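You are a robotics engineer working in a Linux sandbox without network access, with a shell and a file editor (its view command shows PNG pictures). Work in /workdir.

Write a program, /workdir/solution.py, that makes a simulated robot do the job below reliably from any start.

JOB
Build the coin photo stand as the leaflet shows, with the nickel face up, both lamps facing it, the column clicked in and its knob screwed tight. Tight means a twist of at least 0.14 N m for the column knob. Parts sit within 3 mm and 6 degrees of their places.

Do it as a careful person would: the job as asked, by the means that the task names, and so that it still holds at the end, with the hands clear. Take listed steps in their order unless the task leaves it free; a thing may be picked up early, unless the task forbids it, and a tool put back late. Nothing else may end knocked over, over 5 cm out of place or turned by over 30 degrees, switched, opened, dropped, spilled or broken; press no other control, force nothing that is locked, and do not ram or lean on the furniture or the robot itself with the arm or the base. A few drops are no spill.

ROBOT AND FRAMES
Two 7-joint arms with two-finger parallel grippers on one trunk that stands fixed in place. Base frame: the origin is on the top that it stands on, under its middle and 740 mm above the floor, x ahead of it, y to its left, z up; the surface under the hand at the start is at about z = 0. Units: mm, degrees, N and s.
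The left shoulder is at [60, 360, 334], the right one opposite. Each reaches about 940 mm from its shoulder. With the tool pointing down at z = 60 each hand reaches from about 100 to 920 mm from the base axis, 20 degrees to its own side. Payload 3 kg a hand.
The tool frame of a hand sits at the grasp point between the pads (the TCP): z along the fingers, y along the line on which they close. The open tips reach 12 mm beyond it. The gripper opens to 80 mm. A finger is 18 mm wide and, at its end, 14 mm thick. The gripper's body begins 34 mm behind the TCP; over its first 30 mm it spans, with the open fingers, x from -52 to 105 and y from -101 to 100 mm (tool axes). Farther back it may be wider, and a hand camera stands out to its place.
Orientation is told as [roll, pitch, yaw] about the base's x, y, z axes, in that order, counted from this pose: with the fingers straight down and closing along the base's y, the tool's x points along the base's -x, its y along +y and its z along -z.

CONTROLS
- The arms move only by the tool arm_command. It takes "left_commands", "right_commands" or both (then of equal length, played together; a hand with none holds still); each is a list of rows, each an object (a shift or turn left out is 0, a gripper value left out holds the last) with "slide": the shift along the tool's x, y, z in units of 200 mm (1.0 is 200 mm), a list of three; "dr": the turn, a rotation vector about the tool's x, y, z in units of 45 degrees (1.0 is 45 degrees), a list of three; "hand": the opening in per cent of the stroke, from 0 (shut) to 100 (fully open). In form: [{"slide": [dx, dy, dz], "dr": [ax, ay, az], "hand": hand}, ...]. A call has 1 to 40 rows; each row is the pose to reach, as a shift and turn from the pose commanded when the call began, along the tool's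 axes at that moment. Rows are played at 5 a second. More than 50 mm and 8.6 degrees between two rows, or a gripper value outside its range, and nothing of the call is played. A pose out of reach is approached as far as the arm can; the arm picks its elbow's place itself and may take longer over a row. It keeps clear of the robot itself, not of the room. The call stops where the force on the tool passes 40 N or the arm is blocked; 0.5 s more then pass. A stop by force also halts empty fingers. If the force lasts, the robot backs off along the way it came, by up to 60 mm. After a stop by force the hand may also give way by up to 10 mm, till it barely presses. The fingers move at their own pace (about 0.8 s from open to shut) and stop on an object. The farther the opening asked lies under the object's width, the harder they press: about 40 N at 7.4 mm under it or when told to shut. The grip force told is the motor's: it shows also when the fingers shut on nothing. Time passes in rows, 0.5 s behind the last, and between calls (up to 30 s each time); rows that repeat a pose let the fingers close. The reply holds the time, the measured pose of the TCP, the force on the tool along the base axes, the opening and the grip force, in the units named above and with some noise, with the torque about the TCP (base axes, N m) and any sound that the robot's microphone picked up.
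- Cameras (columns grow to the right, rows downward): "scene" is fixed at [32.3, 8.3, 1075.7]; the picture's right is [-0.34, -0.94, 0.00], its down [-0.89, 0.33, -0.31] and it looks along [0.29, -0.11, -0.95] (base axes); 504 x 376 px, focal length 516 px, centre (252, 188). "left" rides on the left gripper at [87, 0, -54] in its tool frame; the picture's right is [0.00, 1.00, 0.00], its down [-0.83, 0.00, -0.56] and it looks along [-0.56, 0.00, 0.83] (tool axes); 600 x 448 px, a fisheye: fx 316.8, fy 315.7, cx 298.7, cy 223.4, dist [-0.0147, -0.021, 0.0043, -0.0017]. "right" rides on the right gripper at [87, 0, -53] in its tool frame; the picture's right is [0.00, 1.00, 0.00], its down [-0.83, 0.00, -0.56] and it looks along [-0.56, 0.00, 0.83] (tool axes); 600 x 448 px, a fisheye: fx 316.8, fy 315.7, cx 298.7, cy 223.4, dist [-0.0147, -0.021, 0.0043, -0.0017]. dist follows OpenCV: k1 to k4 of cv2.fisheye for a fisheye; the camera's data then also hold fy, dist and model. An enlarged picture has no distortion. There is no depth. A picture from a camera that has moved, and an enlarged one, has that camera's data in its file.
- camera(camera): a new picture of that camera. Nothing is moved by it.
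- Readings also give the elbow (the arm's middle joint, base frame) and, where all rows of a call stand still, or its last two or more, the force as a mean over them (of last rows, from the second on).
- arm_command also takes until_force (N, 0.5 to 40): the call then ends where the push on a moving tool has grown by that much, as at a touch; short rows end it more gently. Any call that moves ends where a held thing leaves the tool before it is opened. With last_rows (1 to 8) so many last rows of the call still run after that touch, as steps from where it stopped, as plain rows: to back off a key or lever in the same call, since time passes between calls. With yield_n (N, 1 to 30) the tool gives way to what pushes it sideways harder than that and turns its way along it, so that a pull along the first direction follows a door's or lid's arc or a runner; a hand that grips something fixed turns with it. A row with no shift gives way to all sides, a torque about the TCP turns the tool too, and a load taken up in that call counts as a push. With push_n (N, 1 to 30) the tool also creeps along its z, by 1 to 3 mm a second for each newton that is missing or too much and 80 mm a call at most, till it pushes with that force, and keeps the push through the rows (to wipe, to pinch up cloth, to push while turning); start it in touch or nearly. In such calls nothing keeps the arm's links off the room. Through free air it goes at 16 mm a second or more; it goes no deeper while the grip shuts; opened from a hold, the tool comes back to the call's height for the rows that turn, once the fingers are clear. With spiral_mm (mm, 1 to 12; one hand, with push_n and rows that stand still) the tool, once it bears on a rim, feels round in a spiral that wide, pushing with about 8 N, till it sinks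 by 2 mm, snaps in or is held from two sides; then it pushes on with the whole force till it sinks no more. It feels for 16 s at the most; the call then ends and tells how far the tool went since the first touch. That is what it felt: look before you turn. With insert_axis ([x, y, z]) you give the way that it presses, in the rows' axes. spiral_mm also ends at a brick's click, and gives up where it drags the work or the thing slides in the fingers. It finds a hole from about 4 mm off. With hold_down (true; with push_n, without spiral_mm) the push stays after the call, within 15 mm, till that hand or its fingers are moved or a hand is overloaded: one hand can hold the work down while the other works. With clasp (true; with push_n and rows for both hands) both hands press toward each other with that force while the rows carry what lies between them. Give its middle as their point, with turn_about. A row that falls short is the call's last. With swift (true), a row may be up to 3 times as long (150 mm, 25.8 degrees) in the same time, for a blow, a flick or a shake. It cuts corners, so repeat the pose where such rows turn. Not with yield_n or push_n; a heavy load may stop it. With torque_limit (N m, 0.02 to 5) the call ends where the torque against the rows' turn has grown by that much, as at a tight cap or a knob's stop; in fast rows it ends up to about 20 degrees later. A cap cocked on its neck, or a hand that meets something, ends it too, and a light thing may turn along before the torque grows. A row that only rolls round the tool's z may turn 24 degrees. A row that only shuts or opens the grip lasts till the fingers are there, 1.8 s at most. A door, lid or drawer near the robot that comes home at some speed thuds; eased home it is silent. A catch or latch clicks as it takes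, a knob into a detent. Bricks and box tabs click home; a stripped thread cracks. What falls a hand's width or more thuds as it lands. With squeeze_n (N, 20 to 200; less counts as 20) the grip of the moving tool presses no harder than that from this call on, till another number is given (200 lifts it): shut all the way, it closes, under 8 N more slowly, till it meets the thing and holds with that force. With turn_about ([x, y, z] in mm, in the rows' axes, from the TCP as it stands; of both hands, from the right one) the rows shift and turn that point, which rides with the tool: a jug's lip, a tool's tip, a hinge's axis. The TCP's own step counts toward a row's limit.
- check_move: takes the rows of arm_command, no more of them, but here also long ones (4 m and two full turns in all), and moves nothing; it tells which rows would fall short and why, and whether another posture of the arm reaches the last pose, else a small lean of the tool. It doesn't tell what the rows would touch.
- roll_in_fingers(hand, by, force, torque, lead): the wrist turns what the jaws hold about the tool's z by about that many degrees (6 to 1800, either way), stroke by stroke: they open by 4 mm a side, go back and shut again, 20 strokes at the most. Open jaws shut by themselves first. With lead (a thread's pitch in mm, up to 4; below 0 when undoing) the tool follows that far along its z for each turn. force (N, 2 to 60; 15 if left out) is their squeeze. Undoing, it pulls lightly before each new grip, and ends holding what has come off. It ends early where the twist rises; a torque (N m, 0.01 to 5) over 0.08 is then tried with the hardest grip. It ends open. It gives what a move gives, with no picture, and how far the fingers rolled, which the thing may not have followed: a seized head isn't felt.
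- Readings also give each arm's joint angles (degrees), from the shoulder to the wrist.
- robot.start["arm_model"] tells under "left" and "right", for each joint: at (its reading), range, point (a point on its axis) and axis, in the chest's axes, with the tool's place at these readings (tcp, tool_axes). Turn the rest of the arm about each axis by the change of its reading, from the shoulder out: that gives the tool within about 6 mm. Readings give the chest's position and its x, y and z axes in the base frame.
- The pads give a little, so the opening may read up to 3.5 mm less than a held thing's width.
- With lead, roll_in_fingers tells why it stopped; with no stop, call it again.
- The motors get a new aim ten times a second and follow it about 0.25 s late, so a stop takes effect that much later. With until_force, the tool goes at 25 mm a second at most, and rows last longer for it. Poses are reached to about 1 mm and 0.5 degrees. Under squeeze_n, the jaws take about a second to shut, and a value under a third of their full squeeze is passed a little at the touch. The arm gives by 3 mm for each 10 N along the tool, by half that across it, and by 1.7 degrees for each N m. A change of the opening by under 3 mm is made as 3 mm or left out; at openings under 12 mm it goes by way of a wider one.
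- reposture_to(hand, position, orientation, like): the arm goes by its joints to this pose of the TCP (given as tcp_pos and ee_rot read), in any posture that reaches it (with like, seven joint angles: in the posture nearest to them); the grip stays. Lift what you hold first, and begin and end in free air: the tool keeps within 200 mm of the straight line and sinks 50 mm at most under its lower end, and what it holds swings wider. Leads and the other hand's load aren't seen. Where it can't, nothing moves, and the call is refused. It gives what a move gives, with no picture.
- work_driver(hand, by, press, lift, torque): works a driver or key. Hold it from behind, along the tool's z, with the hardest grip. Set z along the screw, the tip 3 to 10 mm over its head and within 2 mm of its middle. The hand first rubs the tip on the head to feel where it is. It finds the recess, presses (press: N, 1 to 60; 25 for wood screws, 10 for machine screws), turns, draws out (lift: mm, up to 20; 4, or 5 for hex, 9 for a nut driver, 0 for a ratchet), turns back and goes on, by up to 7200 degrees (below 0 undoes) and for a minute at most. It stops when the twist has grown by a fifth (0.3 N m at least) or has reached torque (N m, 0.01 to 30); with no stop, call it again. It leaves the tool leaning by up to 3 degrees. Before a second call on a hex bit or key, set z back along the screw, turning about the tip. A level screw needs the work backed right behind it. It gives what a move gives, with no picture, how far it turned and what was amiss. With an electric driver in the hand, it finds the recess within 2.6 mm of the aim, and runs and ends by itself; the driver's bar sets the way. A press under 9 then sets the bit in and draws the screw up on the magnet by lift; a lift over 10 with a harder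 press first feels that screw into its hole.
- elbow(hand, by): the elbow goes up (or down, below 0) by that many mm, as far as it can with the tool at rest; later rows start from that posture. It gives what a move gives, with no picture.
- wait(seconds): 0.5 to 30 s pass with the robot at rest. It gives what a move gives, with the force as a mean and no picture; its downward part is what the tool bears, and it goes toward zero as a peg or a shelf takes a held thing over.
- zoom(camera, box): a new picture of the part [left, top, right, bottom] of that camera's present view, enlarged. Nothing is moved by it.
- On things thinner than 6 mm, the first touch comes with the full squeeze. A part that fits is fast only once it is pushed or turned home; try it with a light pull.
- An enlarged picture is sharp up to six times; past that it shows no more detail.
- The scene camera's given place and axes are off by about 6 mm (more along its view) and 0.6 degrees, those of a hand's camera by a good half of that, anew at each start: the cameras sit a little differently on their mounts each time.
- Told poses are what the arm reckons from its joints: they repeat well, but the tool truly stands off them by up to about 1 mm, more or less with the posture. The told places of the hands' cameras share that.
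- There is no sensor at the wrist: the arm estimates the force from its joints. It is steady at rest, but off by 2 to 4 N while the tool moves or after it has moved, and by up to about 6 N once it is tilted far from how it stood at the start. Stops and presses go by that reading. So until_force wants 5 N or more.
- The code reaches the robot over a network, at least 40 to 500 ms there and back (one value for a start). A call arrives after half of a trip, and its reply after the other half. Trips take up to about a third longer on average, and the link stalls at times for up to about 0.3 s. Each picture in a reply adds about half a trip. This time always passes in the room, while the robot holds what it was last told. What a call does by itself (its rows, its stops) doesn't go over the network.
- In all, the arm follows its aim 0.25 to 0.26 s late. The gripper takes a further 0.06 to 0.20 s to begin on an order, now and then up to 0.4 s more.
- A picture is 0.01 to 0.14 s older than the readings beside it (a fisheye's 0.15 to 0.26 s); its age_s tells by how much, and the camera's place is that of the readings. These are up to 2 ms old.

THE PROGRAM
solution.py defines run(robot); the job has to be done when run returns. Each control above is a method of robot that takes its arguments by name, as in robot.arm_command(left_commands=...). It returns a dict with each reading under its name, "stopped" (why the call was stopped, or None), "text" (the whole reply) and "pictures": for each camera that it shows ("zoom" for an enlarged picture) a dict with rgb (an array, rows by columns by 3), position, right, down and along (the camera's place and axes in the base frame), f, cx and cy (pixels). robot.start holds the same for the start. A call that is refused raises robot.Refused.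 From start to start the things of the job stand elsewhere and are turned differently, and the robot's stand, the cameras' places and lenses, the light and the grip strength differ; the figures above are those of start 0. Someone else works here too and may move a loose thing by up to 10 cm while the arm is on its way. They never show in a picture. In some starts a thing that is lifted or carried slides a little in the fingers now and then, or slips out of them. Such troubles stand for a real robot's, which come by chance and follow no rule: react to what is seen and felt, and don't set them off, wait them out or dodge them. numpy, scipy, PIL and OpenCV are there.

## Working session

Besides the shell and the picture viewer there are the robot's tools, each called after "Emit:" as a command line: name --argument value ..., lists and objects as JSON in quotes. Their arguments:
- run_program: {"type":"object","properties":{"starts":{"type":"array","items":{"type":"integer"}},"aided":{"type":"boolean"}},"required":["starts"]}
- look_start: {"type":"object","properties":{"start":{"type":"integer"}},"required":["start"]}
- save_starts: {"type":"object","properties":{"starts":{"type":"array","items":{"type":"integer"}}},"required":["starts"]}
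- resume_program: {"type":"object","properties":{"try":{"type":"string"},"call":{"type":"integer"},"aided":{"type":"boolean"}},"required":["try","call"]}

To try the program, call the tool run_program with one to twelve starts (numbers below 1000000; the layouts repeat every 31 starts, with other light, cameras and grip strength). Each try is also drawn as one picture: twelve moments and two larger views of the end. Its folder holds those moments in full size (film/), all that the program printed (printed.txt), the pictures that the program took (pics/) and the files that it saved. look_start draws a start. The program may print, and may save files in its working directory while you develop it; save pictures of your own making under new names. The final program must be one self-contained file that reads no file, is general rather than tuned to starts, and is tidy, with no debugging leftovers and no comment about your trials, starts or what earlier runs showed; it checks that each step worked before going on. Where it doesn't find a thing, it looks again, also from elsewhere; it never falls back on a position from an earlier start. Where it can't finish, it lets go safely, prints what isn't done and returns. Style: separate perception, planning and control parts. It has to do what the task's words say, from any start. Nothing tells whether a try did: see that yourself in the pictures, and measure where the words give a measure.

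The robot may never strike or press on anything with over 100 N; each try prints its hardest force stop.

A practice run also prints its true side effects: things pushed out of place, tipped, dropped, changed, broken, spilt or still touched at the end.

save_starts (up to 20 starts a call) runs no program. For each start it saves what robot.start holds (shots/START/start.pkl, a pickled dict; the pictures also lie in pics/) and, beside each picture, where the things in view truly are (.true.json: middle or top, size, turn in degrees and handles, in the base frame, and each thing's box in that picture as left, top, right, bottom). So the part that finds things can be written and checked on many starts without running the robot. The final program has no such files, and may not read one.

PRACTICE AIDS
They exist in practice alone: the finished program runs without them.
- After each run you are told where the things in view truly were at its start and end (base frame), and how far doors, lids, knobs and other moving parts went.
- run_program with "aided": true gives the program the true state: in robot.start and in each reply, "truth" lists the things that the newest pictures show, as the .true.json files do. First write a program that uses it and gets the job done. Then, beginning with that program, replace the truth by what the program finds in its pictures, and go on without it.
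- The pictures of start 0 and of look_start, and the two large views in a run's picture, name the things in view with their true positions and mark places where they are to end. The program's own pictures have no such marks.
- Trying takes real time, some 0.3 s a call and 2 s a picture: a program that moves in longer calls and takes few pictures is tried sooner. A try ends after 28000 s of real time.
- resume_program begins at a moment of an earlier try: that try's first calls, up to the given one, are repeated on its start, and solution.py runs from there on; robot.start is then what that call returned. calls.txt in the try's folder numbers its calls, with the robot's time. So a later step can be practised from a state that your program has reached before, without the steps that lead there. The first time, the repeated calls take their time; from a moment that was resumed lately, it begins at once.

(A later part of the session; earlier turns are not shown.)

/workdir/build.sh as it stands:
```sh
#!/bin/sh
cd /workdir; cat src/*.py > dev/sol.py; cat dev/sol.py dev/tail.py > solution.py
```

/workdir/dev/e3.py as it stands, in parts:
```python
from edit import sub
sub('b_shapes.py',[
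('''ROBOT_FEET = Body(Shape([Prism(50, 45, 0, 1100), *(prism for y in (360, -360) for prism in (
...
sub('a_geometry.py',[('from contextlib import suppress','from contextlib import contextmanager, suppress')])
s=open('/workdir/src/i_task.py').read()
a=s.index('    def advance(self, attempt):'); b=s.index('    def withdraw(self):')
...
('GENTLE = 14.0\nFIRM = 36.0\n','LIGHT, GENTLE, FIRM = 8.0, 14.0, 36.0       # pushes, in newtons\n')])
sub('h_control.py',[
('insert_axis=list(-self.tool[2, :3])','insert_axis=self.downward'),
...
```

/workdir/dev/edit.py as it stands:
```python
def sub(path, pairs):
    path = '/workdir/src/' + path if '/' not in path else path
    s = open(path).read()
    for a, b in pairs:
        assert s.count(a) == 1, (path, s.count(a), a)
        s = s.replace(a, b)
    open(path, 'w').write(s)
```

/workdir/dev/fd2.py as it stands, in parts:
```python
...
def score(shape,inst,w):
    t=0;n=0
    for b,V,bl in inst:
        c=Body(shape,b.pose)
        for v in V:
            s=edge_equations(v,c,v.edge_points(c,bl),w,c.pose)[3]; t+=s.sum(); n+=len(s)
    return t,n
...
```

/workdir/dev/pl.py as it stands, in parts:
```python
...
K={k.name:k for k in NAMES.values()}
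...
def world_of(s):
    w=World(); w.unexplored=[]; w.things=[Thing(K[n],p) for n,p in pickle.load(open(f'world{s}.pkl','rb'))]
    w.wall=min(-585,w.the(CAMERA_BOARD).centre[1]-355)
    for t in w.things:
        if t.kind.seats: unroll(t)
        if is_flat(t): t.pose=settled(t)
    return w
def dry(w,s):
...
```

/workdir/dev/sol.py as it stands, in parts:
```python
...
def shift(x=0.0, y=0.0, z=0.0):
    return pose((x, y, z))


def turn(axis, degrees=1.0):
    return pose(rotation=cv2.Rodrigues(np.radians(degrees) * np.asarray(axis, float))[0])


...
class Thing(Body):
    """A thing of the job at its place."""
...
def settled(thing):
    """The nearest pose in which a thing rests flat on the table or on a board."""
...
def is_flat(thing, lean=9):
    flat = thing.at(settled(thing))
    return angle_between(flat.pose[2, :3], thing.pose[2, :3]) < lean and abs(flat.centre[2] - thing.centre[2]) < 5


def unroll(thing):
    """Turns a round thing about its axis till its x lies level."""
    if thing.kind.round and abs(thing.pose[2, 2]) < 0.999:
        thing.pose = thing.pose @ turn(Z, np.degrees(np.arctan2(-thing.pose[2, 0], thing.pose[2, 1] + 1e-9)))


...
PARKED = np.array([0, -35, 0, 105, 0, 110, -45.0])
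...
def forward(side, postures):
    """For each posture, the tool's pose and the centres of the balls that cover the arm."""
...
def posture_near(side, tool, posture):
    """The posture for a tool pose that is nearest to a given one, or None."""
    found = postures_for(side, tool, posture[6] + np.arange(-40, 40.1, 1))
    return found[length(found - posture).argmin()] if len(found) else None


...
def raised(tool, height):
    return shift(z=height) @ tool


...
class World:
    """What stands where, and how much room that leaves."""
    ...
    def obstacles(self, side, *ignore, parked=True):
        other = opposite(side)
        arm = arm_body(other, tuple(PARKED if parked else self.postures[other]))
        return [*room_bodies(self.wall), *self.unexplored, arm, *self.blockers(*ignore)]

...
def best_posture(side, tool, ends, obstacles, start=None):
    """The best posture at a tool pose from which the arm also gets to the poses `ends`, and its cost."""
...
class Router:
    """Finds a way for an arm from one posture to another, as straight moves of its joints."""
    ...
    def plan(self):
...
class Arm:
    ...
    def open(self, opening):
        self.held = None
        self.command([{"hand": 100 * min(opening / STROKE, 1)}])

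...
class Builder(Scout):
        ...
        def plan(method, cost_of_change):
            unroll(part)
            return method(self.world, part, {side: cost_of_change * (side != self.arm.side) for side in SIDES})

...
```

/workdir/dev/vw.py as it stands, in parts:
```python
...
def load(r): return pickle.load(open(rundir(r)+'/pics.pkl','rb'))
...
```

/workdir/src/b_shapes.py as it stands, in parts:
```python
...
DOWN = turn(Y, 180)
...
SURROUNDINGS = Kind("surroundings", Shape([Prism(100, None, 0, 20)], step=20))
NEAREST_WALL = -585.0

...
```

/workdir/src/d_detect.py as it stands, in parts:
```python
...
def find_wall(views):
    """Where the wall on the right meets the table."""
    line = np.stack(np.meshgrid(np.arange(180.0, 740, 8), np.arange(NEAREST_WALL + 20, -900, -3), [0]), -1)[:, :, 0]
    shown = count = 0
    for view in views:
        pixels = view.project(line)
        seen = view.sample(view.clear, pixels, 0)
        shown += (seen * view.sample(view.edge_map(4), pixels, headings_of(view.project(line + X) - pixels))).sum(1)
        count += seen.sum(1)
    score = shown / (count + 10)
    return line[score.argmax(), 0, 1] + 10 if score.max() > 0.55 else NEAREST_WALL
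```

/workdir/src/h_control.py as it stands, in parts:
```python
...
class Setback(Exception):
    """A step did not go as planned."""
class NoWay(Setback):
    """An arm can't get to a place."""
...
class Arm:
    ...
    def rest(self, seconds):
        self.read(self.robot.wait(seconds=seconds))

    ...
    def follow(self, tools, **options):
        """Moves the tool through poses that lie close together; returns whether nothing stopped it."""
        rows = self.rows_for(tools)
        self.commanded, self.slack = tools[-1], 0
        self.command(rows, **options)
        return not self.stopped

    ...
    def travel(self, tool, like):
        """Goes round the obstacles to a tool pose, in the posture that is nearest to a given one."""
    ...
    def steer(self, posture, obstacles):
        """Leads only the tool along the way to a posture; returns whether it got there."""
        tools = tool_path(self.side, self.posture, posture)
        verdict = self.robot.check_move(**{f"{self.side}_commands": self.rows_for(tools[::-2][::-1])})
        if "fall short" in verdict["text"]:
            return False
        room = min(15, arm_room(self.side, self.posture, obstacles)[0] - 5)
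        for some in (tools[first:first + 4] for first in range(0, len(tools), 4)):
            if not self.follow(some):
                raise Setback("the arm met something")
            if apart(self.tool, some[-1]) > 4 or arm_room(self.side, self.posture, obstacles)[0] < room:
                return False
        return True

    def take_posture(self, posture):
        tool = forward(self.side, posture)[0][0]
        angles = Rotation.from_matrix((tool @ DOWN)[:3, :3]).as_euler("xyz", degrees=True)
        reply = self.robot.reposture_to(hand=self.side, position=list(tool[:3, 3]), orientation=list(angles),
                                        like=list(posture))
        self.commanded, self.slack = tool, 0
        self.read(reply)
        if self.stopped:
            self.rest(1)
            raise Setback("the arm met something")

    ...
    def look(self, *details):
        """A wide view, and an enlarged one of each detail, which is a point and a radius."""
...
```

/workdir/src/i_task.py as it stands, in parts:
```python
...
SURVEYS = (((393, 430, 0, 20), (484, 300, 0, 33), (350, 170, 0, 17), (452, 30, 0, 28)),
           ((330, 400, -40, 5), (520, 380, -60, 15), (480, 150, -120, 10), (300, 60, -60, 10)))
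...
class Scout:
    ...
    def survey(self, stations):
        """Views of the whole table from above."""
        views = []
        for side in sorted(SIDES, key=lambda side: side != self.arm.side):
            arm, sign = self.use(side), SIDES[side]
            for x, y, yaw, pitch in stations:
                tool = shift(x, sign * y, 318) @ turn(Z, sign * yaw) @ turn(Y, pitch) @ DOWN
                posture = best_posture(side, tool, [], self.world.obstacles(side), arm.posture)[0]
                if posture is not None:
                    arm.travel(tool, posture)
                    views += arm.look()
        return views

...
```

```bash
cd /workdir && cp -r src dev/src_bak_042 && cat dev/edit.py && cd dev && python3 - <<'E'
from edit import sub
sub('b_shapes.py',[('NEAREST_WALL = -585.0','NEAREST_WALL = -490.0       # the right arm takes up the room as far as here')])
sub('d_detect.py',[('np.arange(NEAREST_WALL + 20, -900, -3)','np.arange(NEAREST_WALL - 10, -900, -3)'),
 ('if score.max() > 0.55 else','if score.max() > 0.45 else'),
 ('"""Where the wall on the right meets the table."""','"""How far the room is free toward the wall on the right, by the line in which that meets the table."""')])
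sub('i_task.py',[
('''                tool = shift(x, sign * y, 318) @ turn(Z, sign * yaw) @ turn(Y, pitch) @ DOWN
                posture = best_posture(side, tool, [], self.world.obstacles(side), arm.posture)[0]
                if posture is not None:
                    arm.travel(tool, posture)
                    views += arm.look()
''','''                place = shift(x, max(sign * y, self.world.wall + 155), 318)
                tool = place @ turn(Z, sign * yaw) @ turn(Y, pitch) @ DOWN
                posture = best_posture(side, tool, [], self.world.obstacles(side), arm.posture)[0]
                if posture is not None:
                    with suppress(NoWay):
                        arm.travel(tool, posture)
                        views += arm.look()
'''),
('''        views = []
        for stations in SURVEYS:
''','''        world.wall, views = find_wall(self.arms["right"].look()), []
        for stations in SURVEYS:
'''),
])
sub('h_control.py',[
('''            if not self.follow(some):
                raise Setback("the arm met something")''','''            if not self.follow(some):
                raise NoWay("the arm met something")'''),
('''            self.rest(1)
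            raise Setback("the arm met something")''','''            self.rest(1)
            raise NoWay("the arm met something")'''),
])
E
cd .. && ./build.sh && cat dev/pl.py
```

```text
def sub(path, pairs):
    path = '/workdir/src/' + path if '/' not in path else path
    s = open(path).read()
    for a, b in pairs:
        assert s.count(a) == 1, (path, s.count(a), a)
        s = s.replace(a, b)
    open(path, 'w').write(s)
from common import *
K={k.name:k for k in NAMES.values()}
def plan_route(*a): return Router(*a).plan()
def world_of(s):
    w=World(); w.unexplored=[]; w.things=[Thing(K[n],p) for n,p in pickle.load(open(f'world{s}.pkl','rb'))]
    w.wall=min(-585,w.the(CAMERA_BOARD).centre[1]-355)
    for t in w.things:
        if t.kind.seats: unroll(t)
        if is_flat(t): t.pose=settled(t)
    return w
def dry(w,s):
    out=[]; T0=time.time(); q={h:PARKED for h in SIDES}
    for k in STEPS:
        part=next(t for t in w.things if t.kind is k and t.seat is None)
        for it in range(4):
            t0=time.time(); tr=plan_transfer(w,part,EITHER); t1=time.time()-t0
            if tr is None:
                o=in_the_way(w,part); tr=o and plan_moving(w,o,EITHER)
                if tr: out.append(f'CLEAR {o.kind.name} c{tr.cost:.0f} {time.time()-t0:.0f}s'); o.pose=settled(o.at(tr.goal)); continue
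            if tr is None: out.append(f'!!{k.name} NONE {part.centre.round()} {part.pose[:3,2].round(1)} {t1:.0f}s'); part.seat=[x for x in k.seats if not any(t.seat is x for t in w.things)][0]; part.pose=w.seat_pose(part.seat); break
            if isinstance(tr,Drag): out.append(f'DRAG {k.name} {tr.way.round()} {t1:.0f}s'); part.pose=pose(tr.way)@part.pose; continue
            h=tr.pick.side; looks=plan_look(w,h,q[h],part); fl=''
            pre=posture_near(h,pose(30*way_out(tr.pick.tool))@tr.pick.tool,tr.pick.posture)
            if not looks: fl+='!!nolook'
            else:
                r=plan_route(h,q[h],looks[0][1],80,None,w.obstacles(h)); fl+='!!' if r is None else str(len(r)-1)
                r=plan_route(h,looks[0][1],pre,tr.pick.opening,None,w.obstacles(h)); fl+='!!' if r is None else str(len(r)-1)
            a=posture_near(h,raised(tr.pick.tool,60),tr.pick.posture); b=posture_near(h,raised(tr.place.tool,(k.entry if tr.seat is not None else 0)+25),tr.place.posture)
            r=plan_route(h,a,b,tr.hold.width,Body(k.shape,inverse(tr.hold.tool)),w.obstacles(h,part)); fl+='!!' if r is None else str(len(r)-1)
            q={x:PARKED for x in SIDES}; q[h]=posture_near(h,raised(tr.place.tool,120),tr.place.posture)
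            if q[h] is None: q[h]=b
            out.append(f"{k.name.split()[-1][:4]}{'' if tr.seat is not None else '>'+str(tr.goal[:2,3].round())} {h[0]} c{tr.cost:.0f} t{angle_between(tr.pick.tool[:3,2],-Z):.0f}/{angle_between(tr.place.tool[:3,2],-Z):.0f} r{fl} {t1:.0f}+{time.time()-t0-t1:.0f}s")
            part.pose=tr.goal if tr.seat is not None else settled(part.at(tr.goal)); part.seat=tr.seat
            if tr.seat is not None: break
    print(s,'%.0fs'%(time.time()-T0),' | '.join(out),flush=True)
if __name__=='__main__':
    for s in map(int,sys.argv[1:]): dry(world_of(s),s)
```

```bash
cd /workdir/dev && export OMP_NUM_THREADS=1 && cat > t39.py <<'E'
from vw import *
import pl
for wall in (-490,-530,-585):
    w=World(); w.wall=wall; obs=w.obstacles('right')
    for s in (17,48,79):
        S=pickle.load(open(f'/workdir/shots/{s}/start.pkl','rb')); q=np.array(S['right_joint angles']); t=forward('right',q)[0][0]
        q=posture_near('right',raised(t,max(0,330-t[2,3])),q); r=Router('right',q,PARKED,80,None,obs).plan(); print(wall,s,'park',r and len(r),end=' | ')
    for stations in SURVEYS:
        q=PARKED
        for x,y,yaw,pitch in stations:
            tool=shift(x,max(-y,wall+155),318)@turn(Z,-yaw)@turn(Y,pitch)@DOWN
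            p=best_posture('right',tool,[],obs,q)[0]
            if p is None: print('noposture',end=' '); continue
            r=Router('right',q,p,80,None,obs).plan(); print(r and len(r),end=' ')
            if r: q=p
        r=Router('right',q,PARKED,80,None,obs).plan(); print('park',r and len(r),end=' | ')
    print(flush=True)
P=load('042_start48'); e=[e for e in P if e[0]>75][0]; th=e[5]; del P
for dy,wall in ((0,-533),(50,-490)):
    w=World(); w.unexplored=[]; w.things=[Thing(K[n],shift(y=dy)@p) for n,p,s in th]; w.wall=wall
    for t in w.things:
        if t.kind.seats: unroll(t)
        if is_flat(t): t.pose=settled(t)
    pl.dry(w,17)
for s in (1,2,5,8,9,13):
  for dy,wall in ((50,-533),(100,-490)):
    w=pl.world_of(s); w.wall=wall
    for t in w.things: t.pose=shift(y=dy)@t.pose
    pl.dry(w,(s,wall))
E
timeout 570 python3 t39.py
```

```text
-490 17 park 4 | -490 48 park 3 | -490 79 park 4 | 3 4 3 2 park 4 | 2 2 2 2 park 3 | 
-530 17 park 4 | -530 48 park 3 | -530 79 park 4 | 3 2 2 2 park 4 | 2 2 2 2 park 3 | 
-585 17 park 4 | -585 48 park 3 | -585 79 park 4 | 3 3 2 2 park 4 | 2 2 2 2 park 3 | 
17 10s stag r c3 t0/0 r211 0+0s | caps>[ 430. -360.] l c13 t15/15 r223 3+1s | caps r c5 t0/0 r213 1+0s | tube r c1 t0/0 r112 0+0s | lamp r c1 t0/0 r112 0+0s | lamp>[ 550. -300.] r c13 t25/45 r123 2+0s | lamp r c1 t0/0 r123 0+0s | colu l c1 t0/0 r221 0+0s | spac l c4 t0/0 r112 0+0s | arm l c3 t0/0 r112 0+0s | knob l c4 t0/0 r111 0+0s | came l c2 t0/0 r111 0+0s
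17 14s stag r c3 t0/0 r211 0+1s | caps>[ 550. -260.] l c10 t15/15 r223 2+1s | caps r c4 t0/0 r222 1+0s | tube r c3 t0/0 r112 1+0s | lamp r c5 t15/15 r122 0+0s | lamp>[ 470. -300.] r c23 t6/75 r113 5+1s | lamp r c1 t0/0 r112 0+0s | colu r c1 t0/0 r111 0+0s | spac r c4 t0/0 r112 0+0s | arm l c3 t0/0 r212 0+0s | knob l c4 t0/0 r122 0+0s | came l c5 t15/15 r111 1+0s
(1, -533) 24s stag r c3 t0/0 r211 1+0s | caps>[ 290. -400.] l c12 t15/15 r222 5+0s | caps l c13 t0/0 r122 1+0s | tube r c1 t0/0 r212 0+0s | lamp r c5 t15/15 r122 0+0s | lamp>[290. 280.] l c16 t45/45 r313 3+0s | lamp r c1 t0/0 r221 0+0s | colu r c1 t0/0 r122 0+0s | spac>[ 430. -380.] l c14 t45/45 r212 8+1s | spac r c4 t0/0 r312 0+1s | arm r c3 t0/0 r112 0+0s | knob l c8 t0/0 r221 0+0s | came l c2 t0/0 r111 0+0s
(1, -490) 25s stag r c3 t0/0 r211 1+1s | caps>[430. 220.] l c10 t15/15 r222 2+0s | caps r c4 t0/0 r211 1+0s | tube r c2 t0/0 r112 0+0s | lamp r c17 t30/30 r1!!!! 0+2s | lamp>[ 370. -380.] l c15 t45/45 r213 4+0s | lamp r c7 t15/15 r122 0+0s | colu r c1 t0/0 r112 0+0s | spac>[ 410. -340.] l c15 t45/45 r512 9+1s | spac l c6 t15/15 r112 0+0s | arm r c2 t0/0 r212 0+0s | knob l c13 t0/0 r223 0+1s | came l c5 t0/0 r221 1+0s
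(2, -533) 10s stag r c3 t0/0 r212 0+0s | caps>[ 550. -300.] r c10 t15/15 r123 2+0s | caps r c4 t0/0 r213 0+0s | tube r c1 t0/0 r112 0+0s | lamp l c1 t0/0 r211 0+0s | lamp>[ 610. -300.] l c16 t45/45 r114 1+2s | lamp r c1 t0/0 r213 0+0s | colu r c1 t0/0 r122 0+0s | spac l c6 t15/15 r222 0+0s | arm l c6 t0/0 r111 0+0s | knob l c10 t0/0 r113 0+0s | came l c1 t0/0 r311 0+0s
(2, -490) 12s stag r c3 t0/0 r312 0+0s | caps>[ 550. -240.] r c17 t45/45 r123 4+1s | caps r c4 t0/0 r213 0+0s | tube r c1 t0/0 r112 0+0s | lamp l c1 t0/0 r222 0+0s | lamp>[ 370. -340.] l c13 t45/45 r123 2+0s | lamp l c4 t0/0 r112 0+0s | colu r c1 t0/0 r222 0+0s | spac r c5 t15/15 r112 0+0s | arm r c7 t15/15 r122 0+0s | knob r c7 t0/0 r122 0+0s | came l c3 t0/0 r221 1+0s
(5, -533) 13s stag r c3 t0/0 r212 0+0s | caps>[ 310. -380.] l c11 t15/15 r223 6+0s | caps l c5 t0/0 r112 1+0s | tube r c1 t0/0 r212 0+0s | lamp l c1 t0/0 r222 0+0s | lamp r c11 t30/30 r322 0+1s | colu r c1 t0/0 r111 0+0s | spac l c4 t0/0 r212 0+0s | arm l c2 t0/0 r112 0+0s | knob l c4 t0/0 r111 0+0s | came>[ 570. -200.] r c9 t40/45 r222 1+0s | came r c1 t0/0 r113 0+0s
(5, -490) 8s stag r c5 t0/0 r322 0+1s | caps l c9 t0/0 r213 1+0s | tube r c1 t0/0 r312 0+1s | lamp l c1 t0/0 r222 0+0s | lamp r c12 t30/30 r322 0+1s | colu l c1 t0/0 r221 0+0s | spac l c3 t0/0 r112 0+0s | arm l c3 t0/0 r112 0+0s | knob l c7 t0/0 r111 0+0s | came>[ 570. -160.] r c9 t40/45 r221 1+0s | came r c1 t0/0 r113 0+0s
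(8, -533) 5s stag r c3 t0/0 r213 0+0s | caps r c7 t0/0 r122 1+0s | tube r c1 t0/0 r112 0+0s | lamp r c1 t0/0 r122 0+0s | lamp r c11 t30/30 r123 0+0s | colu r c1 t0/0 r121 0+0s | spac l c7 t15/15 r213 0+0s | arm l c3 t0/0 r112 0+0s | knob l c4 t0/0 r121 0+0s | came l c5 t0/0 r111 1+0s
(8, -490) 11s stag r c4 t0/0 r313 0+1s | caps>[ 570. -180.] r c12 t30/30 r123 2+1s | caps r c4 t0/0 r113 1+0s | tube r c3 t0/0 r112 0+0s | lamp r c1 t0/0 r122 0+0s | lamp l c17 t30/30 r12!! 0+2s | colu r c1 t0/0 r311 0+0s | spac l c9 t30/30 r212 1+0s | arm r c2 t0/0 r212 0+0s | knob l c6 t0/0 r221 0+0s | came r c5 t15/15 r212 1+0s
(9, -533) 22s stag r c3 t0/0 r212 1+0s | caps>[ 330. -380.] l c26 t12/15 r223 6+0s | caps l c6 t0/0 r122 1+0s | tube r c1 t0/0 r212 0+0s | lamp l c4 t15/15 r221 0+0s | lamp>[ 610. -280.] l c14 t45/45 r223 1+1s | lamp r c1 t0/0 r213 0+0s | colu r c1 t0/0 r112 0+0s | spac>[ 390. -400.] r c25 t15/75 r123 7+0s | spac l c7 t15/15 r522 0+1s | arm r c4 t0/0 r212 0+0s | knob l c7 t0/0 r211 0+0s | came l c1 t0/0 r121 0+0s
(9, -490) 21s stag r c3 t0/0 r312 1+0s | caps>[ 570. -240.] l c16 t12/15 r223 5+0s | caps r c4 t0/0 r213 0+0s | tube r c1 t0/0 r112 0+0s | lamp l c4 t15/15 r221 0+0s | lamp>[ 570. -240.] l c15 t45/45 r224 2+1s | lamp r c1 t0/0 r212 0+0s | colu r c1 t0/0 r122 0+0s | spac>[ 470. -340.] r c25 t15/75 r223 8+0s | spac r c5 t15/15 r222 0+0s | arm r c2 t0/0 r112 0+0s | knob r c7 t0/0 r122 0+0s | came l c2 t0/0 r221 0+0s
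(13, -533) 10s stag r c3 t0/0 r212 0+0s | caps>[ 570. -120.] r c13 t20/15 r223 5+0s | caps r c4 t0/0 r113 0+0s | tube r c1 t0/0 r112 0+0s | lamp l c4 t15/15 r221 0+0s | lamp r c5 t15/15 r412 0+1s | colu r c1 t0/0 r122 0+0s | spac l c6 t0/0 r212 0+0s | arm l c4 t0/0 r122 0+0s | knob l c5 t0/0 r111 0+0s | came l c1 t0/0 r121 0+0s
(13, -490) 13s stag r c10 t30/30 r522 1+1s | caps>[570. -80.] r c13 t20/15 r113 5+1s | caps r c4 t0/0 r324 0+0s | tube r c1 t0/0 r112 0+0s | lamp l c4 t0/0 r212 0+0s | lamp l c8 t15/15 r112 0+0s | colu r c1 t0/0 r222 0+0s | spac l c6 t15/15 r222 0+0s | arm r c2 t0/0 r312 0+0s | knob l c9 t0/0 r223 0+1s | came r c1 t0/0 r222 0+0s
```

Emit:
run_program --starts '[17,48,79,110,96,106]'

```text
start 17: the program ran to its end; ended at 928 s after 582 calls; force stops 0; side effects: none; picture: runs/044_start17/film.png
truly, at the start (base frame, mm): photo stand base middle [343.0, 102.0, 20.0], turned -88.0 degrees; coin stage middle [275.0, 261.0, 18.0], turned -142.0 degrees; nickel capsule middle [275.0, 432.0, 13.0], turned 127.0 degrees; diffuser tube middle [392.0, 314.0, 28.0], turned 127.0 degrees; plug-in lamp middle [274.0, 369.0, 44.0], turned -107.0 degrees; plug-in lamp middle [367.0, 226.0, 24.0], turned 175.0 degrees; height spacer middle [416.0, -233.0, 46.0], turned 17.0 degrees; camera arm middle [225.0, -120.0, 18.0], turned 161.0 degrees; macro camera middle [324.0, -256.0, 49.0], turned 33.0 degrees; square column middle [372.0, -93.0, 80.0], turned -76.0 degrees; column knob middle [219.0, -253.0, 18.0], turned 153.0 degrees; photo stand leaflet middle [620.0, 27.0, 133.0], turned -89.0 degrees; stage parts board middle [335.0, 345.0, 11.0], turned -90.0 degrees; camera parts board middle [320.0, -173.0, 14.0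], turned -76.0 degrees
truly, at the end (base frame, mm): photo stand base middle [343.0, 102.0, 20.0], turned -88.0 degrees; coin stage middle [321.0, 101.0, 28.0], turned 145.0 degrees; nickel capsule middle [321.0, 101.0, 39.0], turned 155.0 degrees; diffuser tube middle [321.0, 101.0, 44.0], turned 144.0 degrees; plug-in lamp middle [323.0, 35.0, 46.0], turned -178.0 degrees; plug-in lamp middle [318.0, 167.0, 46.0], turned 2.0 degrees; height spacer middle [398.0, 103.0, 78.0], turned 92.0 degrees; camera arm middle [358.0, 102.0, 125.0], turned -89.0 degrees; macro camera middle [321.0, 102.0, 130.0], turned 65.0 degrees; column knob middle [398.0, 103.0, 146.0], turned -86.0 degrees
Trying again: the nickel capsule is not where it was.
The stand is built.

start 48: the program ran to its end; ended at 1073 s after 671 calls; force stops 0; side effects: none; picture: runs/044_start48/film.png
truly, at the start (base frame, mm): photo stand base middle [343.0, 102.0, 20.0], turned -88.0 degrees; coin stage middle [275.0, 261.0, 18.0], turned -142.0 degrees; nickel capsule middle [275.0, 432.0, 13.0], turned 127.0 degrees; diffuser tube middle [392.0, 314.0, 28.0], turned 127.0 degrees; plug-in lamp middle [274.0, 369.0, 44.0], turned -107.0 degrees; plug-in lamp middle [367.0, 226.0, 24.0], turned 175.0 degrees; height spacer middle [416.0, -233.0, 46.0], turned 17.0 degrees; camera arm middle [225.0, -120.0, 18.0], turned 161.0 degrees; macro camera middle [324.0, -256.0, 49.0], turned 33.0 degrees; square column middle [372.0, -93.0, 80.0], turned -76.0 degrees; column knob middle [219.0, -253.0, 18.0], turned 153.0 degrees; photo stand leaflet middle [620.0, 27.0, 133.0], turned -89.0 degrees; camera parts board middle [320.0, -173.0, 14.0], turned -76.0 degrees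; stage parts board middle [335.0, 345.0, 11.0], turned -90.0 degrees
truly, at the end (base frame, mm): photo stand base middle [343.0, 102.0, 20.0], turned -88.0 degrees; coin stage middle [321.0, 100.0, 28.0], turned -95.0 degrees; nickel capsule middle [320.0, 100.0, 39.0], turned -54.0 degrees; diffuser tube middle [321.0, 101.0, 44.0], turned 114.0 degrees; plug-in lamp middle [318.0, 167.0, 46.0], turned 2.0 degrees; plug-in lamp middle [323.0, 35.0, 46.0], turned -178.0 degrees; height spacer middle [398.0, 103.0, 78.0], turned 92.0 degrees; camera arm middle [358.0, 102.0, 125.0], turned -88.0 degrees; macro camera middle [321.0, 101.0, 130.0], turned -115.0 degrees; column knob middle [398.0, 104.0, 146.0], turned -146.0 degrees
Trying again: the diffuser tube is not where it was.
Trying again: the diffuser tube is not where it was.
Trying again: the spacer is not where it was.
The stand is built.

start 79: the program ran to its end; ended at 1014 s after 567 calls; force stops 0; side effects: none; picture: runs/044_start79/film.png
truly, at the start (base frame, mm): photo stand base middle [343.0, 102.0, 20.0], turned -88.0 degrees; coin stage middle [275.0, 261.0, 18.0], turned -142.0 degrees; nickel capsule middle [275.0, 432.0, 13.0], turned 127.0 degrees; diffuser tube middle [392.0, 314.0, 28.0], turned 127.0 degrees; plug-in lamp middle [274.0, 369.0, 44.0], turned -107.0 degrees; plug-in lamp middle [367.0, 226.0, 24.0], turned 175.0 degrees; height spacer middle [416.0, -233.0, 46.0], turned 17.0 degrees; camera arm middle [225.0, -120.0, 18.0], turned 161.0 degrees; macro camera middle [324.0, -256.0, 49.0], turned 33.0 degrees; square column middle [372.0, -93.0, 80.0], turned -76.0 degrees; column knob middle [219.0, -253.0, 18.0], turned 153.0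 degrees; photo stand leaflet middle [620.0, 27.0, 133.0], turned -89.0 degrees; stage parts board middle [335.0, 345.0, 11.0], turned -90.0 degrees; camera parts board middle [320.0, -173.0, 14.0], turned -76.0 degrees
truly, at the end (base frame, mm): photo stand base middle [343.0, 102.0, 20.0], turned -88.0 degrees; coin stage middle [320.0, 101.0, 28.0], turned 86.0 degrees; nickel capsule middle [320.0, 101.0, 39.0], turned -66.0 degrees; diffuser tube middle [321.0, 101.0, 44.0], turned 69.0 degrees; plug-in lamp middle [318.0, 167.0, 46.0], turned 1.0 degrees; plug-in lamp middle [323.0, 35.0, 46.0], turned -178.0 degrees; height spacer middle [398.0, 103.0, 78.0], turned 92.0 degrees; camera arm middle [358.0, 102.0, 125.0], turned -88.0 degrees; macro camera middle [321.0, 101.0, 130.0], turned -174.0 degrees; column knob middle [398.0, 103.0, 146.0], turned -85.0 degrees
The stand is built.

start 110: the program ran to its end; ended at 1044 s after 563 calls; force stops 0; side effects: none; picture: runs/044_start110/film.png
truly, at the start (base frame, mm): photo stand base middle [343.0, 102.0, 20.0], turned -88.0 degrees; coin stage middle [275.0, 261.0, 18.0], turned -142.0 degrees; nickel capsule middle [275.0, 432.0, 13.0], turned 127.0 degrees; diffuser tube middle [392.0, 314.0, 28.0], turned 127.0 degrees; plug-in lamp middle [274.0, 369.0, 44.0], turned -107.0 degrees; plug-in lamp middle [367.0, 226.0, 24.0], turned 175.0 degrees; height spacer middle [416.0, -233.0, 46.0], turned 17.0 degrees; camera arm middle [225.0, -120.0, 18.0], turned 161.0 degrees; macro camera middle [324.0, -256.0, 49.0], turned 33.0 degrees; square column middle [372.0, -93.0, 80.0], turned -76.0 degrees; photo stand leaflet middle [620.0, 27.0, 133.0], turned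 -89.0 degrees; stage parts board middle [335.0, 345.0, 11.0], turned -90.0 degrees; camera parts board middle [320.0, -173.0, 14.0], turned -76.0 degrees
truly, at the end (base frame, mm): photo stand base middle [343.0, 102.0, 20.0], turned -88.0 degrees; coin stage middle [321.0, 101.0, 28.0], turned -36.0 degrees; nickel capsule middle [321.0, 100.0, 39.0], turned 118.0 degrees; diffuser tube middle [321.0, 101.0, 44.0], turned -156.0 degrees; plug-in lamp middle [319.0, 167.0, 46.0], turned 2.0 degrees; plug-in lamp middle [323.0, 35.0, 46.0], turned -178.0 degrees; height spacer middle [398.0, 103.0, 78.0], turned 92.0 degrees; camera arm middle [358.0, 102.0, 125.0], turned -89.0 degrees; macro camera middle [321.0, 102.0, 130.0], turned -130.0 degrees; column knob middle [398.0, 104.0, 146.0], turned -88.0 degrees
The stand is built.

start 96: the program ran to its end; ended at 1004 s after 643 calls; force stops 0; side effects: none; picture: runs/044_start96/film.png
truly, at the start (base frame, mm): photo stand base middle [290.0, -156.0, 20.0], turned 94.0 degrees; coin stage middle [303.0, 33.0, 18.0], turned 150.0 degrees; nickel capsule middle [207.0, 229.0, 5.0], turned -112.0 degrees; diffuser tube middle [402.0, 49.0, 28.0], turned -63.0 degrees; plug-in lamp middle [311.0, 183.0, 44.0], turned -84.0 degrees; plug-in lamp middle [508.0, 175.0, 18.0], turned 176.0 degrees; height spacer middle [320.0, -522.0, 46.0], turned 28.0 degrees; camera arm middle [320.0, -328.0, 18.0], turned -124.0 degrees; macro camera middle [514.0, -430.0, 19.0], turned 115.0 degrees; square column middle [405.0, -355.0, 80.0], turned -90.0 degrees; column knob middle [232.0, -497.0, 18.0], turned -12.0 degrees; photo stand leaflet middle [616.0, -95.0, 133.0], turned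 -101.0 degrees; stage parts board middle [335.0, 95.0, 11.0], turned -90.0 degrees; camera parts board middle [335.0, -420.0, 14.0], turned -90.0 degrees
truly, at the end (base frame, mm): photo stand base middle [289.0, -156.0, 20.0], turned 93.0 degrees; coin stage middle [311.0, -155.0, 28.0], turned -161.0 degrees; nickel capsule middle [310.0, -155.0, 39.0], turned 149.0 degrees; diffuser tube middle [311.0, -155.0, 44.0], turned 105.0 degrees; plug-in lamp middle [315.0, -221.0, 46.0], turned -177.0 degrees; plug-in lamp middle [308.0, -89.0, 46.0], turned 3.0 degrees; height spacer middle [234.0, -159.0, 78.0], turned 93.0 degrees; camera arm middle [274.0, -157.0, 125.0], turned 93.0 degrees; macro camera middle [311.0, -155.0, 130.0], turned -38.0 degrees; square column middle [234.0, -159.0, 78.0], turned -87.0 degrees; column knob middle [234.0, -159.0, 146.0], turned -39.0 degrees
The stand is built.

start 106: the program ran to its end; ended at 878 s after 547 calls; force stops 0; side effects: none; picture: runs/044_start106/film.png
truly, at the start (base frame, mm): photo stand base middle [354.0, 28.0, 20.0], turned 82.0 degrees; coin stage middle [229.0, 267.0, 18.0], turned 84.0 degrees; nickel capsule middle [306.0, 313.0, 13.0], turned 146.0 degrees; diffuser tube middle [343.0, 246.0, 28.0], turned 11.0 degrees; plug-in lamp middle [332.0, 372.0, 44.0], turned 106.0 degrees; plug-in lamp middle [401.0, 367.0, 44.0], turned 72.0 degrees; height spacer middle [313.0, -325.0, 46.0], turned -70.0 degrees; camera arm middle [330.0, -190.0, 18.0], turned 0.0 degrees; macro camera middle [424.0, -277.0, 49.0], turned -89.0 degrees; square column middle [405.0, -155.0, 80.0], turned -90.0 degrees; column knob middle [183.0, -245.0, 10.0], turned 85.0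 degrees; photo stand leaflet middle [584.0, 155.0, 133.0], turned -94.0 degrees; stage parts board middle [329.0, 284.0, 11.0], turned -89.0 degrees; camera parts board middle [335.0, -220.0, 14.0], turned -90.0 degrees
truly, at the end (base frame, mm): photo stand base middle [354.0, 28.0, 20.0], turned 81.0 degrees; coin stage middle [376.0, 25.0, 28.0], turned -65.0 degrees; nickel capsule middle [376.0, 24.0, 39.0], turned -13.0 degrees; diffuser tube middle [376.0, 25.0, 44.0], turned 78.0 degrees; plug-in lamp middle [386.0, 89.0, 46.0], turned -9.0 degrees; plug-in lamp middle [366.0, -41.0, 46.0], turned 171.0 degrees; height spacer middle [300.0, 36.0, 78.0], turned 172.0 degrees; camera arm middle [339.0, 30.0, 125.0], turned 81.0 degrees; macro camera middle [375.0, 24.0, 130.0], turned 67.0 degrees; column knob middle [300.0, 36.0, 146.0], turned 44.0 degrees; coin sorter leaflet middle [679.0, 110.0, 893.0], turned -90.0 degrees
Trying again: the coin stage is not where it was.
The stand is built.
```

```bash
cd /workdir && export OMP_NUM_THREADS=1 && grep -c "leant" runs/044_*/log.txt; grep -h "heard" runs/044_*/log.txt | sed 's/.*heard/heard/' | cut -c1-70 | sed 's/[0-9.]\+/N/g' | sort | uniq -c; for r in runs/044_*; do echo $r; grep -h "roll" $r/log.txt | tail -1 | sed 's/.* M /M /' | cut -c1-260; python3 -c "
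import pickle;print('wall',pickle.load(open('$r/world.pkl','rb'))[1])"; tail -1 $r/log.txt; done; cat runs/044_start17/printed.txt | tail -5; ls runs/044_start17
```

```text
runs/044_start106/log.txt:0
runs/044_start110/log.txt:0
runs/044_start17/log.txt:0
runs/044_start48/log.txt:0
runs/044_start79/log.txt:0
runs/044_start96/log.txt:0
      6 heard: snap
      1 heard: thud stopped (right hand): the held thing left the tool; the co
runs/044_start106
M [-0.06 -0.14 -0.14]  STOP fingers rolled: 286.0 strokes: 5 stopped: the twist at the wrist rose to the torque asked for
wall -586.0
   # real time 996.88 cpu 86.62
runs/044_start110
M [-0.12  0.3   0.04]  STOP fingers rolled: 135.0 strokes: 3 stopped: the twist at the wrist rose to the torque asked for
wall -529.0
   # real time 1148.73 cpu 83.02
runs/044_start17
M [-0.04 -0.04 -0.18]  STOP fingers rolled: 135.0 strokes: 3 stopped: the twist at the wrist rose to the torque asked for
wall -529.0
   # real time 1075.25 cpu 93.03
runs/044_start48
M [ 0.   -0.3  -0.23]  STOP fingers rolled: 184.0 strokes: 4 stopped: the twist at the wrist rose to the torque asked for
wall -529.0
   # real time 1239.47 cpu 105.86
runs/044_start79
M [0.06 0.   0.07]  STOP fingers rolled: 135.0 strokes: 3 stopped: the twist at the wrist rose to the torque asked for
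wall -529.0
   # real time 1163.79 cpu 99.79
runs/044_start96
M [-0.01 -0.15 -0.09]  STOP fingers rolled: 234.0 strokes: 4 stopped: the twist at the wrist rose to the torque asked for
wall -790.0
   # real time 1143.29 cpu 110.92
Trying again: the nickel capsule is not where it was.
The stand is built.
calls.txt
film
film.png
log.txt
pics
pics.pkl
printed.txt
solution.py
world.pkl
```

View /workdir/runs/044_start48/film.png

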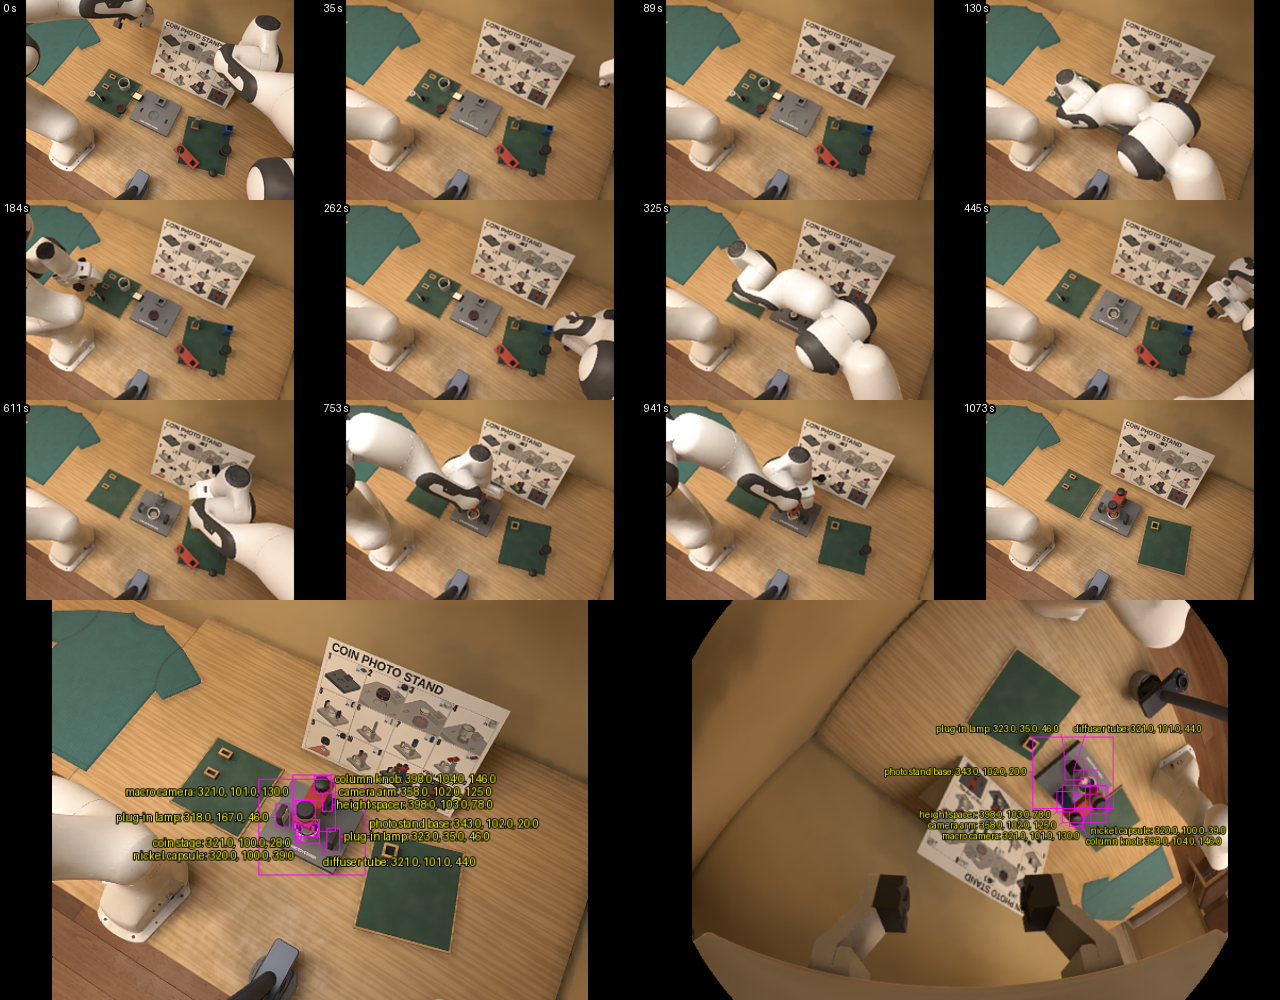

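Emit:
run_program --starts '[3100,3101,3102,3104,3105,3106]'

```text
start 3100: the program ran to its end; ended at 1011 s after 646 calls; force stops 0; side effects: none; picture: runs/045_start3100/film.png
truly, at the start (base frame, mm): photo stand base middle [362.0, -76.0, 20.0], turned -87.0 degrees; coin stage middle [228.0, 153.0, 18.0], turned 175.0 degrees; nickel capsule middle [299.0, 314.0, 9.0], turned -93.0 degrees; diffuser tube middle [404.0, 166.0, 28.0], turned -100.0 degrees; plug-in lamp middle [228.0, 292.0, 44.0], turned 4.0 degrees; plug-in lamp middle [493.0, 266.0, 18.0], turned -126.0 degrees; height spacer middle [431.0, -261.0, 46.0], turned -142.0 degrees; camera arm middle [238.0, -264.0, 18.0], turned -75.0 degrees; macro camera middle [326.0, -432.0, 49.0], turned 90.0 degrees; square column middle [386.0, -262.0, 80.0], turned -89.0 degrees; column knob middle [258.0, -388.0, 18.0], turned -123.0 degrees; photo stand leaflet middle [609.0, 52.0, 133.0], turned -98.0 degrees; camera parts board middle [318.0, -329.0, 14.0], turned -89.0 degrees; stage parts board middle [335.0, 195.0, 11.0], turned -90.0 degrees
truly, at the end (base frame, mm): photo stand base middle [362.0, -76.0, 20.0], turned -87.0 degrees; coin stage middle [341.0, -76.0, 28.0], turned -123.0 degrees; nickel capsule middle [341.0, -77.0, 39.0], turned -79.0 degrees; diffuser tube middle [340.0, -76.0, 44.0], turned -121.0 degrees; plug-in lamp middle [343.0, -142.0, 46.0], turned -177.0 degrees; plug-in lamp middle [337.0, -11.0, 46.0], turned 3.0 degrees; height spacer middle [418.0, -73.0, 78.0], turned 2.0 degrees; camera arm middle [378.0, -75.0, 125.0], turned -88.0 degrees; macro camera middle [340.0, -76.0, 129.0], turned -27.0 degrees; column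 knob middle [417.0, -73.0, 146.0], turned -38.0 degrees
Trying again: the knob is not where it was.
The stand is built.

start 3101: the program ran to its end; ended at 963 s after 606 calls; force stops 0; side effects: none; picture: runs/045_start3101/film.png
truly, at the start (base frame, mm): photo stand base middle [301.0, 36.0, 20.0], turned 121.0 degrees; coin stage middle [288.0, 214.0, 18.0], turned 144.0 degrees; nickel capsule middle [260.0, 371.0, 13.0], turned -147.0 degrees; diffuser tube middle [381.0, 258.0, 28.0], turned 14.0 degrees; plug-in lamp middle [206.0, 303.0, 36.0], turned 176.0 degrees; plug-in lamp middle [501.0, 402.0, 8.0], turned 110.0 degrees; height spacer middle [522.0, -289.0, 16.0], turned -90.0 degrees; camera arm middle [333.0, -170.0, 18.0], turned 9.0 degrees; macro camera middle [335.0, -325.0, 49.0], turned 41.0 degrees; square column middle [405.0, -155.0, 80.0], turned -90.0 degrees; column knob middle [259.0, -321.0, 18.0], turned -178.0 degrees; photo stand leaflet middle [620.0, 0.0, 133.0], turned -83.0 degrees; stage parts board middle [335.0, 295.0, 11.0], turned -90.0 degrees; camera parts board middle [335.0, -220.0, 14.0], turned -90.0 degrees
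truly, at the end (base frame, mm): photo stand base middle [300.0, 36.0, 20.0], turned 120.0 degrees; coin stage middle [320.0, 47.0, 28.0], turned -110.0 degrees; nickel capsule middle [320.0, 47.0, 39.0], turned 153.0 degrees; diffuser tube middle [319.0, 48.0, 44.0], turned 45.0 degrees; plug-in lamp middle [353.0, -10.0, 46.0], turned -149.0 degrees; plug-in lamp middle [286.0, 104.0, 46.0], turned 31.0 degrees; height spacer middle [253.0, 9.0, 78.0], turned 120.0 degrees; camera arm middle [288.0, 28.0, 125.0], turned 119.0 degrees; macro camera middle [320.0, 46.0, 130.0], turned -78.0 degrees; column knob middle [253.0, 8.0, 146.0], turned 16.0 degrees
Trying again: the camera arm is not where it was.
The stand is built.

start 3102: the program ran to its end; ended at 867 s after 525 calls; force stops 0; side effects: none; picture: runs/045_start3102/film.png
truly, at the start (base frame, mm): photo stand base middle [318.0, 35.0, 20.0], turned 38.0 degrees; coin stage middle [286.0, 270.0, 18.0], turned -85.0 degrees; nickel capsule middle [231.0, 353.0, 13.0], turned 71.0 degrees; diffuser tube middle [353.0, 241.0, 28.0], turned 89.0 degrees; plug-in lamp middle [233.0, 470.0, 18.0], turned 178.0 degrees; plug-in lamp middle [440.0, 408.0, 36.0], turned -179.0 degrees; height spacer middle [273.0, -168.0, 46.0], turned -157.0 degrees; camera arm middle [327.0, -201.0, 18.0], turned -2.0 degrees; macro camera middle [349.0, -301.0, 49.0], turned -1.0 degrees; square column middle [404.0, -169.0, 80.0], turned -92.0 degrees; photo stand leaflet middle [573.0, -17.0, 133.0], turned -89.0 degrees; stage parts board middle [335.0, 295.0, 11.0], turned -90.0 degrees; camera parts board middle [331.0, -231.0, 14.0], turned -92.0 degrees
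truly, at the end (base frame, mm): photo stand base middle [318.0, 35.0, 20.0], turned 38.0 degrees; coin stage middle [331.0, 18.0, 28.0], turned -48.0 degrees; nickel capsule middle [331.0, 19.0, 39.0], turned 46.0 degrees; diffuser tube middle [332.0, 19.0, 44.0], turned 35.0 degrees; plug-in lamp middle [279.0, -23.0, 46.0], turned 128.0 degrees; plug-in lamp middle [384.0, 58.0, 46.0], turned -52.0 degrees; height spacer middle [284.0, 79.0, 78.0], turned 128.0 degrees; camera arm middle [308.0, 47.0, 125.0], turned 37.0 degrees; macro camera middle [330.0, 17.0, 130.0], turned 172.0 degrees; column knob middle [284.0, 78.0, 146.0], turned -18.0 degrees
The stand is built.

start 3104: the program ran to its end; ended at 1061 s after 576 calls; force stops 1, the hardest at 50 N; side effects: none; picture: runs/045_start3104/film.png
truly, at the start (base frame, mm): photo stand base middle [365.0, -139.0, 20.0], turned -95.0 degrees; coin stage middle [275.0, 40.0, 18.0], turned -90.0 degrees; nickel capsule middle [202.0, 227.0, 5.0], turned -147.0 degrees; diffuser tube middle [350.0, 24.0, 28.0], turned -146.0 degrees; plug-in lamp middle [339.0, 258.0, 8.0], turned -40.0 degrees; plug-in lamp middle [427.0, 147.0, 44.0], turned -178.0 degrees; height spacer middle [264.0, -316.0, 46.0], turned -173.0 degrees; camera arm middle [205.0, -335.0, 16.0], turned 4.0 degrees; macro camera middle [355.0, -445.0, 49.0], turned 6.0 degrees; square column middle [405.0, -355.0, 80.0], turned -90.0 degrees; column knob middle [284.0, -510.0, 18.0], turned -13.0 degrees; photo stand leaflet middle [612.0, -205.0, 133.0], turned -78.0 degrees; stage parts board middle [335.0, 95.0, 11.0], turned -90.0 degrees; camera parts board middle [335.0, -420.0, 14.0], turned -90.0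 degrees
truly, at the end (base frame, mm): photo stand base middle [365.0, -139.0, 20.0], turned -95.0 degrees; coin stage middle [342.0, -137.0, 28.0], turned -155.0 degrees; nickel capsule middle [342.0, -137.0, 39.0], turned 89.0 degrees; diffuser tube middle [343.0, -137.0, 44.0], turned -137.0 degrees; plug-in lamp middle [348.0, -71.0, 46.0], turned -5.0 degrees; plug-in lamp middle [337.0, -203.0, 46.0], turned 175.0 degrees; height spacer middle [420.0, -144.0, 78.0], turned -5.0 degrees; camera arm middle [380.0, -140.0, 125.0], turned -96.0 degrees; macro camera middle [343.0, -137.0, 129.0], turned 16.0 degrees; square column middle [419.0, -144.0, 78.0], turned -5.0 degrees; column knob middle [419.0, -144.0, 146.0], turned -62.0 degrees
Trying again: the hand met something.
The stand is built.

start 3105: the program ran to its end; ended at 1096 s after 627 calls; force stops 0; side effects: none; picture: runs/045_start3105/film.png
truly, at the start (base frame, mm): photo stand base middle [378.0, 44.0, 20.0], turned -92.0 degrees; coin stage middle [268.0, 280.0, 18.0], turned 84.0 degrees; nickel capsule middle [261.0, 438.0, 5.0], turned 32.0 degrees; diffuser tube middle [343.0, 261.0, 28.0], turned -19.0 degrees; plug-in lamp middle [227.0, 356.0, 44.0], turned -53.0 degrees; plug-in lamp middle [440.0, 283.0, 44.0], turned -83.0 degrees; height spacer middle [326.0, -133.0, 46.0], turned 0.0 degrees; camera arm middle [214.0, -140.0, 18.0], turned -89.0 degrees; macro camera middle [523.0, -325.0, 19.0], turned 118.0 degrees; square column middle [406.0, -155.0, 80.0], turned -90.0 degrees; photo stand leaflet middle [583.0, 75.0, 133.0], turned -90.0 degrees; stage parts board middle [335.0, 295.0, 11.0], turned -90.0 degrees; camera parts board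 middle [336.0, -220.0, 14.0], turned -90.0 degrees
truly, at the end (base frame, mm): photo stand base middle [381.0, 43.0, 20.0], turned -91.0 degrees; coin stage middle [359.0, 44.0, 28.0], turned -68.0 degrees; nickel capsule middle [359.0, 44.0, 39.0], turned 71.0 degrees; diffuser tube middle [359.0, 43.0, 44.0], turned 159.0 degrees; plug-in lamp middle [361.0, 109.0, 46.0], turned -1.0 degrees; plug-in lamp middle [357.0, -23.0, 46.0], turned 179.0 degrees; height spacer middle [436.0, 41.0, 78.0], turned -1.0 degrees; camera arm middle [396.0, 42.0, 125.0], turned -92.0 degrees; macro camera middle [360.0, 44.0, 130.0], turned 77.0 degrees; column knob middle [436.0, 42.0, 146.0], turned -179.0 degrees
Trying again: the diffuser tube is not where it was.
The stand is built.

start 3106: the program ran to its end; ended at 1150 s after 705 calls; force stops 0; side effects: none; picture: runs/045_start3106/film.png
truly, at the start (base frame, mm): photo stand base middle [304.0, -153.0, 20.0], turned 160.0 degrees; coin stage middle [250.0, 12.0, 18.0], turned -44.0 degrees; nickel capsule middle [221.0, 149.0, 11.0], turned -37.0 degrees; diffuser tube middle [349.0, 87.0, 28.0], turned 140.0 degrees; plug-in lamp middle [277.0, 240.0, 36.0], turned -146.0 degrees; plug-in lamp middle [518.0, 132.0, 18.0], turned 151.0 degrees; height spacer middle [455.0, -278.0, 16.0], turned -46.0 degrees; camera arm middle [297.0, -354.0, 18.0], turned 60.0 degrees; macro camera middle [329.0, -500.0, 49.0], turned 20.0 degrees; square column middle [412.0, -375.0, 80.0], turned -93.0 degrees; column knob middle [211.0, -479.0, 17.0], turned 62.0 degrees; photo stand leaflet middle [627.0, -149.0, 133.0], turned -77.0 degrees; camera parts board middle [339.0, -437.0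, 14.0], turned -93.0 degrees; stage parts board middle [335.0, 95.0, 11.0], turned -90.0 degrees
truly, at the end (base frame, mm): photo stand base middle [304.0, -153.0, 20.0], turned 160.0 degrees; coin stage middle [312.0, -133.0, 28.0], turned -104.0 degrees; nickel capsule middle [312.0, -133.0, 39.0], turned -67.0 degrees; diffuser tube middle [312.0, -132.0, 44.0], turned -75.0 degrees; plug-in lamp middle [373.0, -155.0, 46.0], turned -110.0 degrees; plug-in lamp middle [249.0, -110.0, 46.0], turned 70.0 degrees; height spacer middle [285.0, -205.0, 78.0], turned 70.0 degrees; camera arm middle [298.0, -168.0, 125.0], turned 160.0 degrees; macro camera middle [311.0, -133.0, 129.0], turned 121.0 degrees; square column middle [285.0, -205.0, 78.0], turned 160.0 degrees; column knob middle [285.0, -205.0, 146.0], turned -157.0 degrees
Trying again: the lamp is not where it was.
The stand is built.
```

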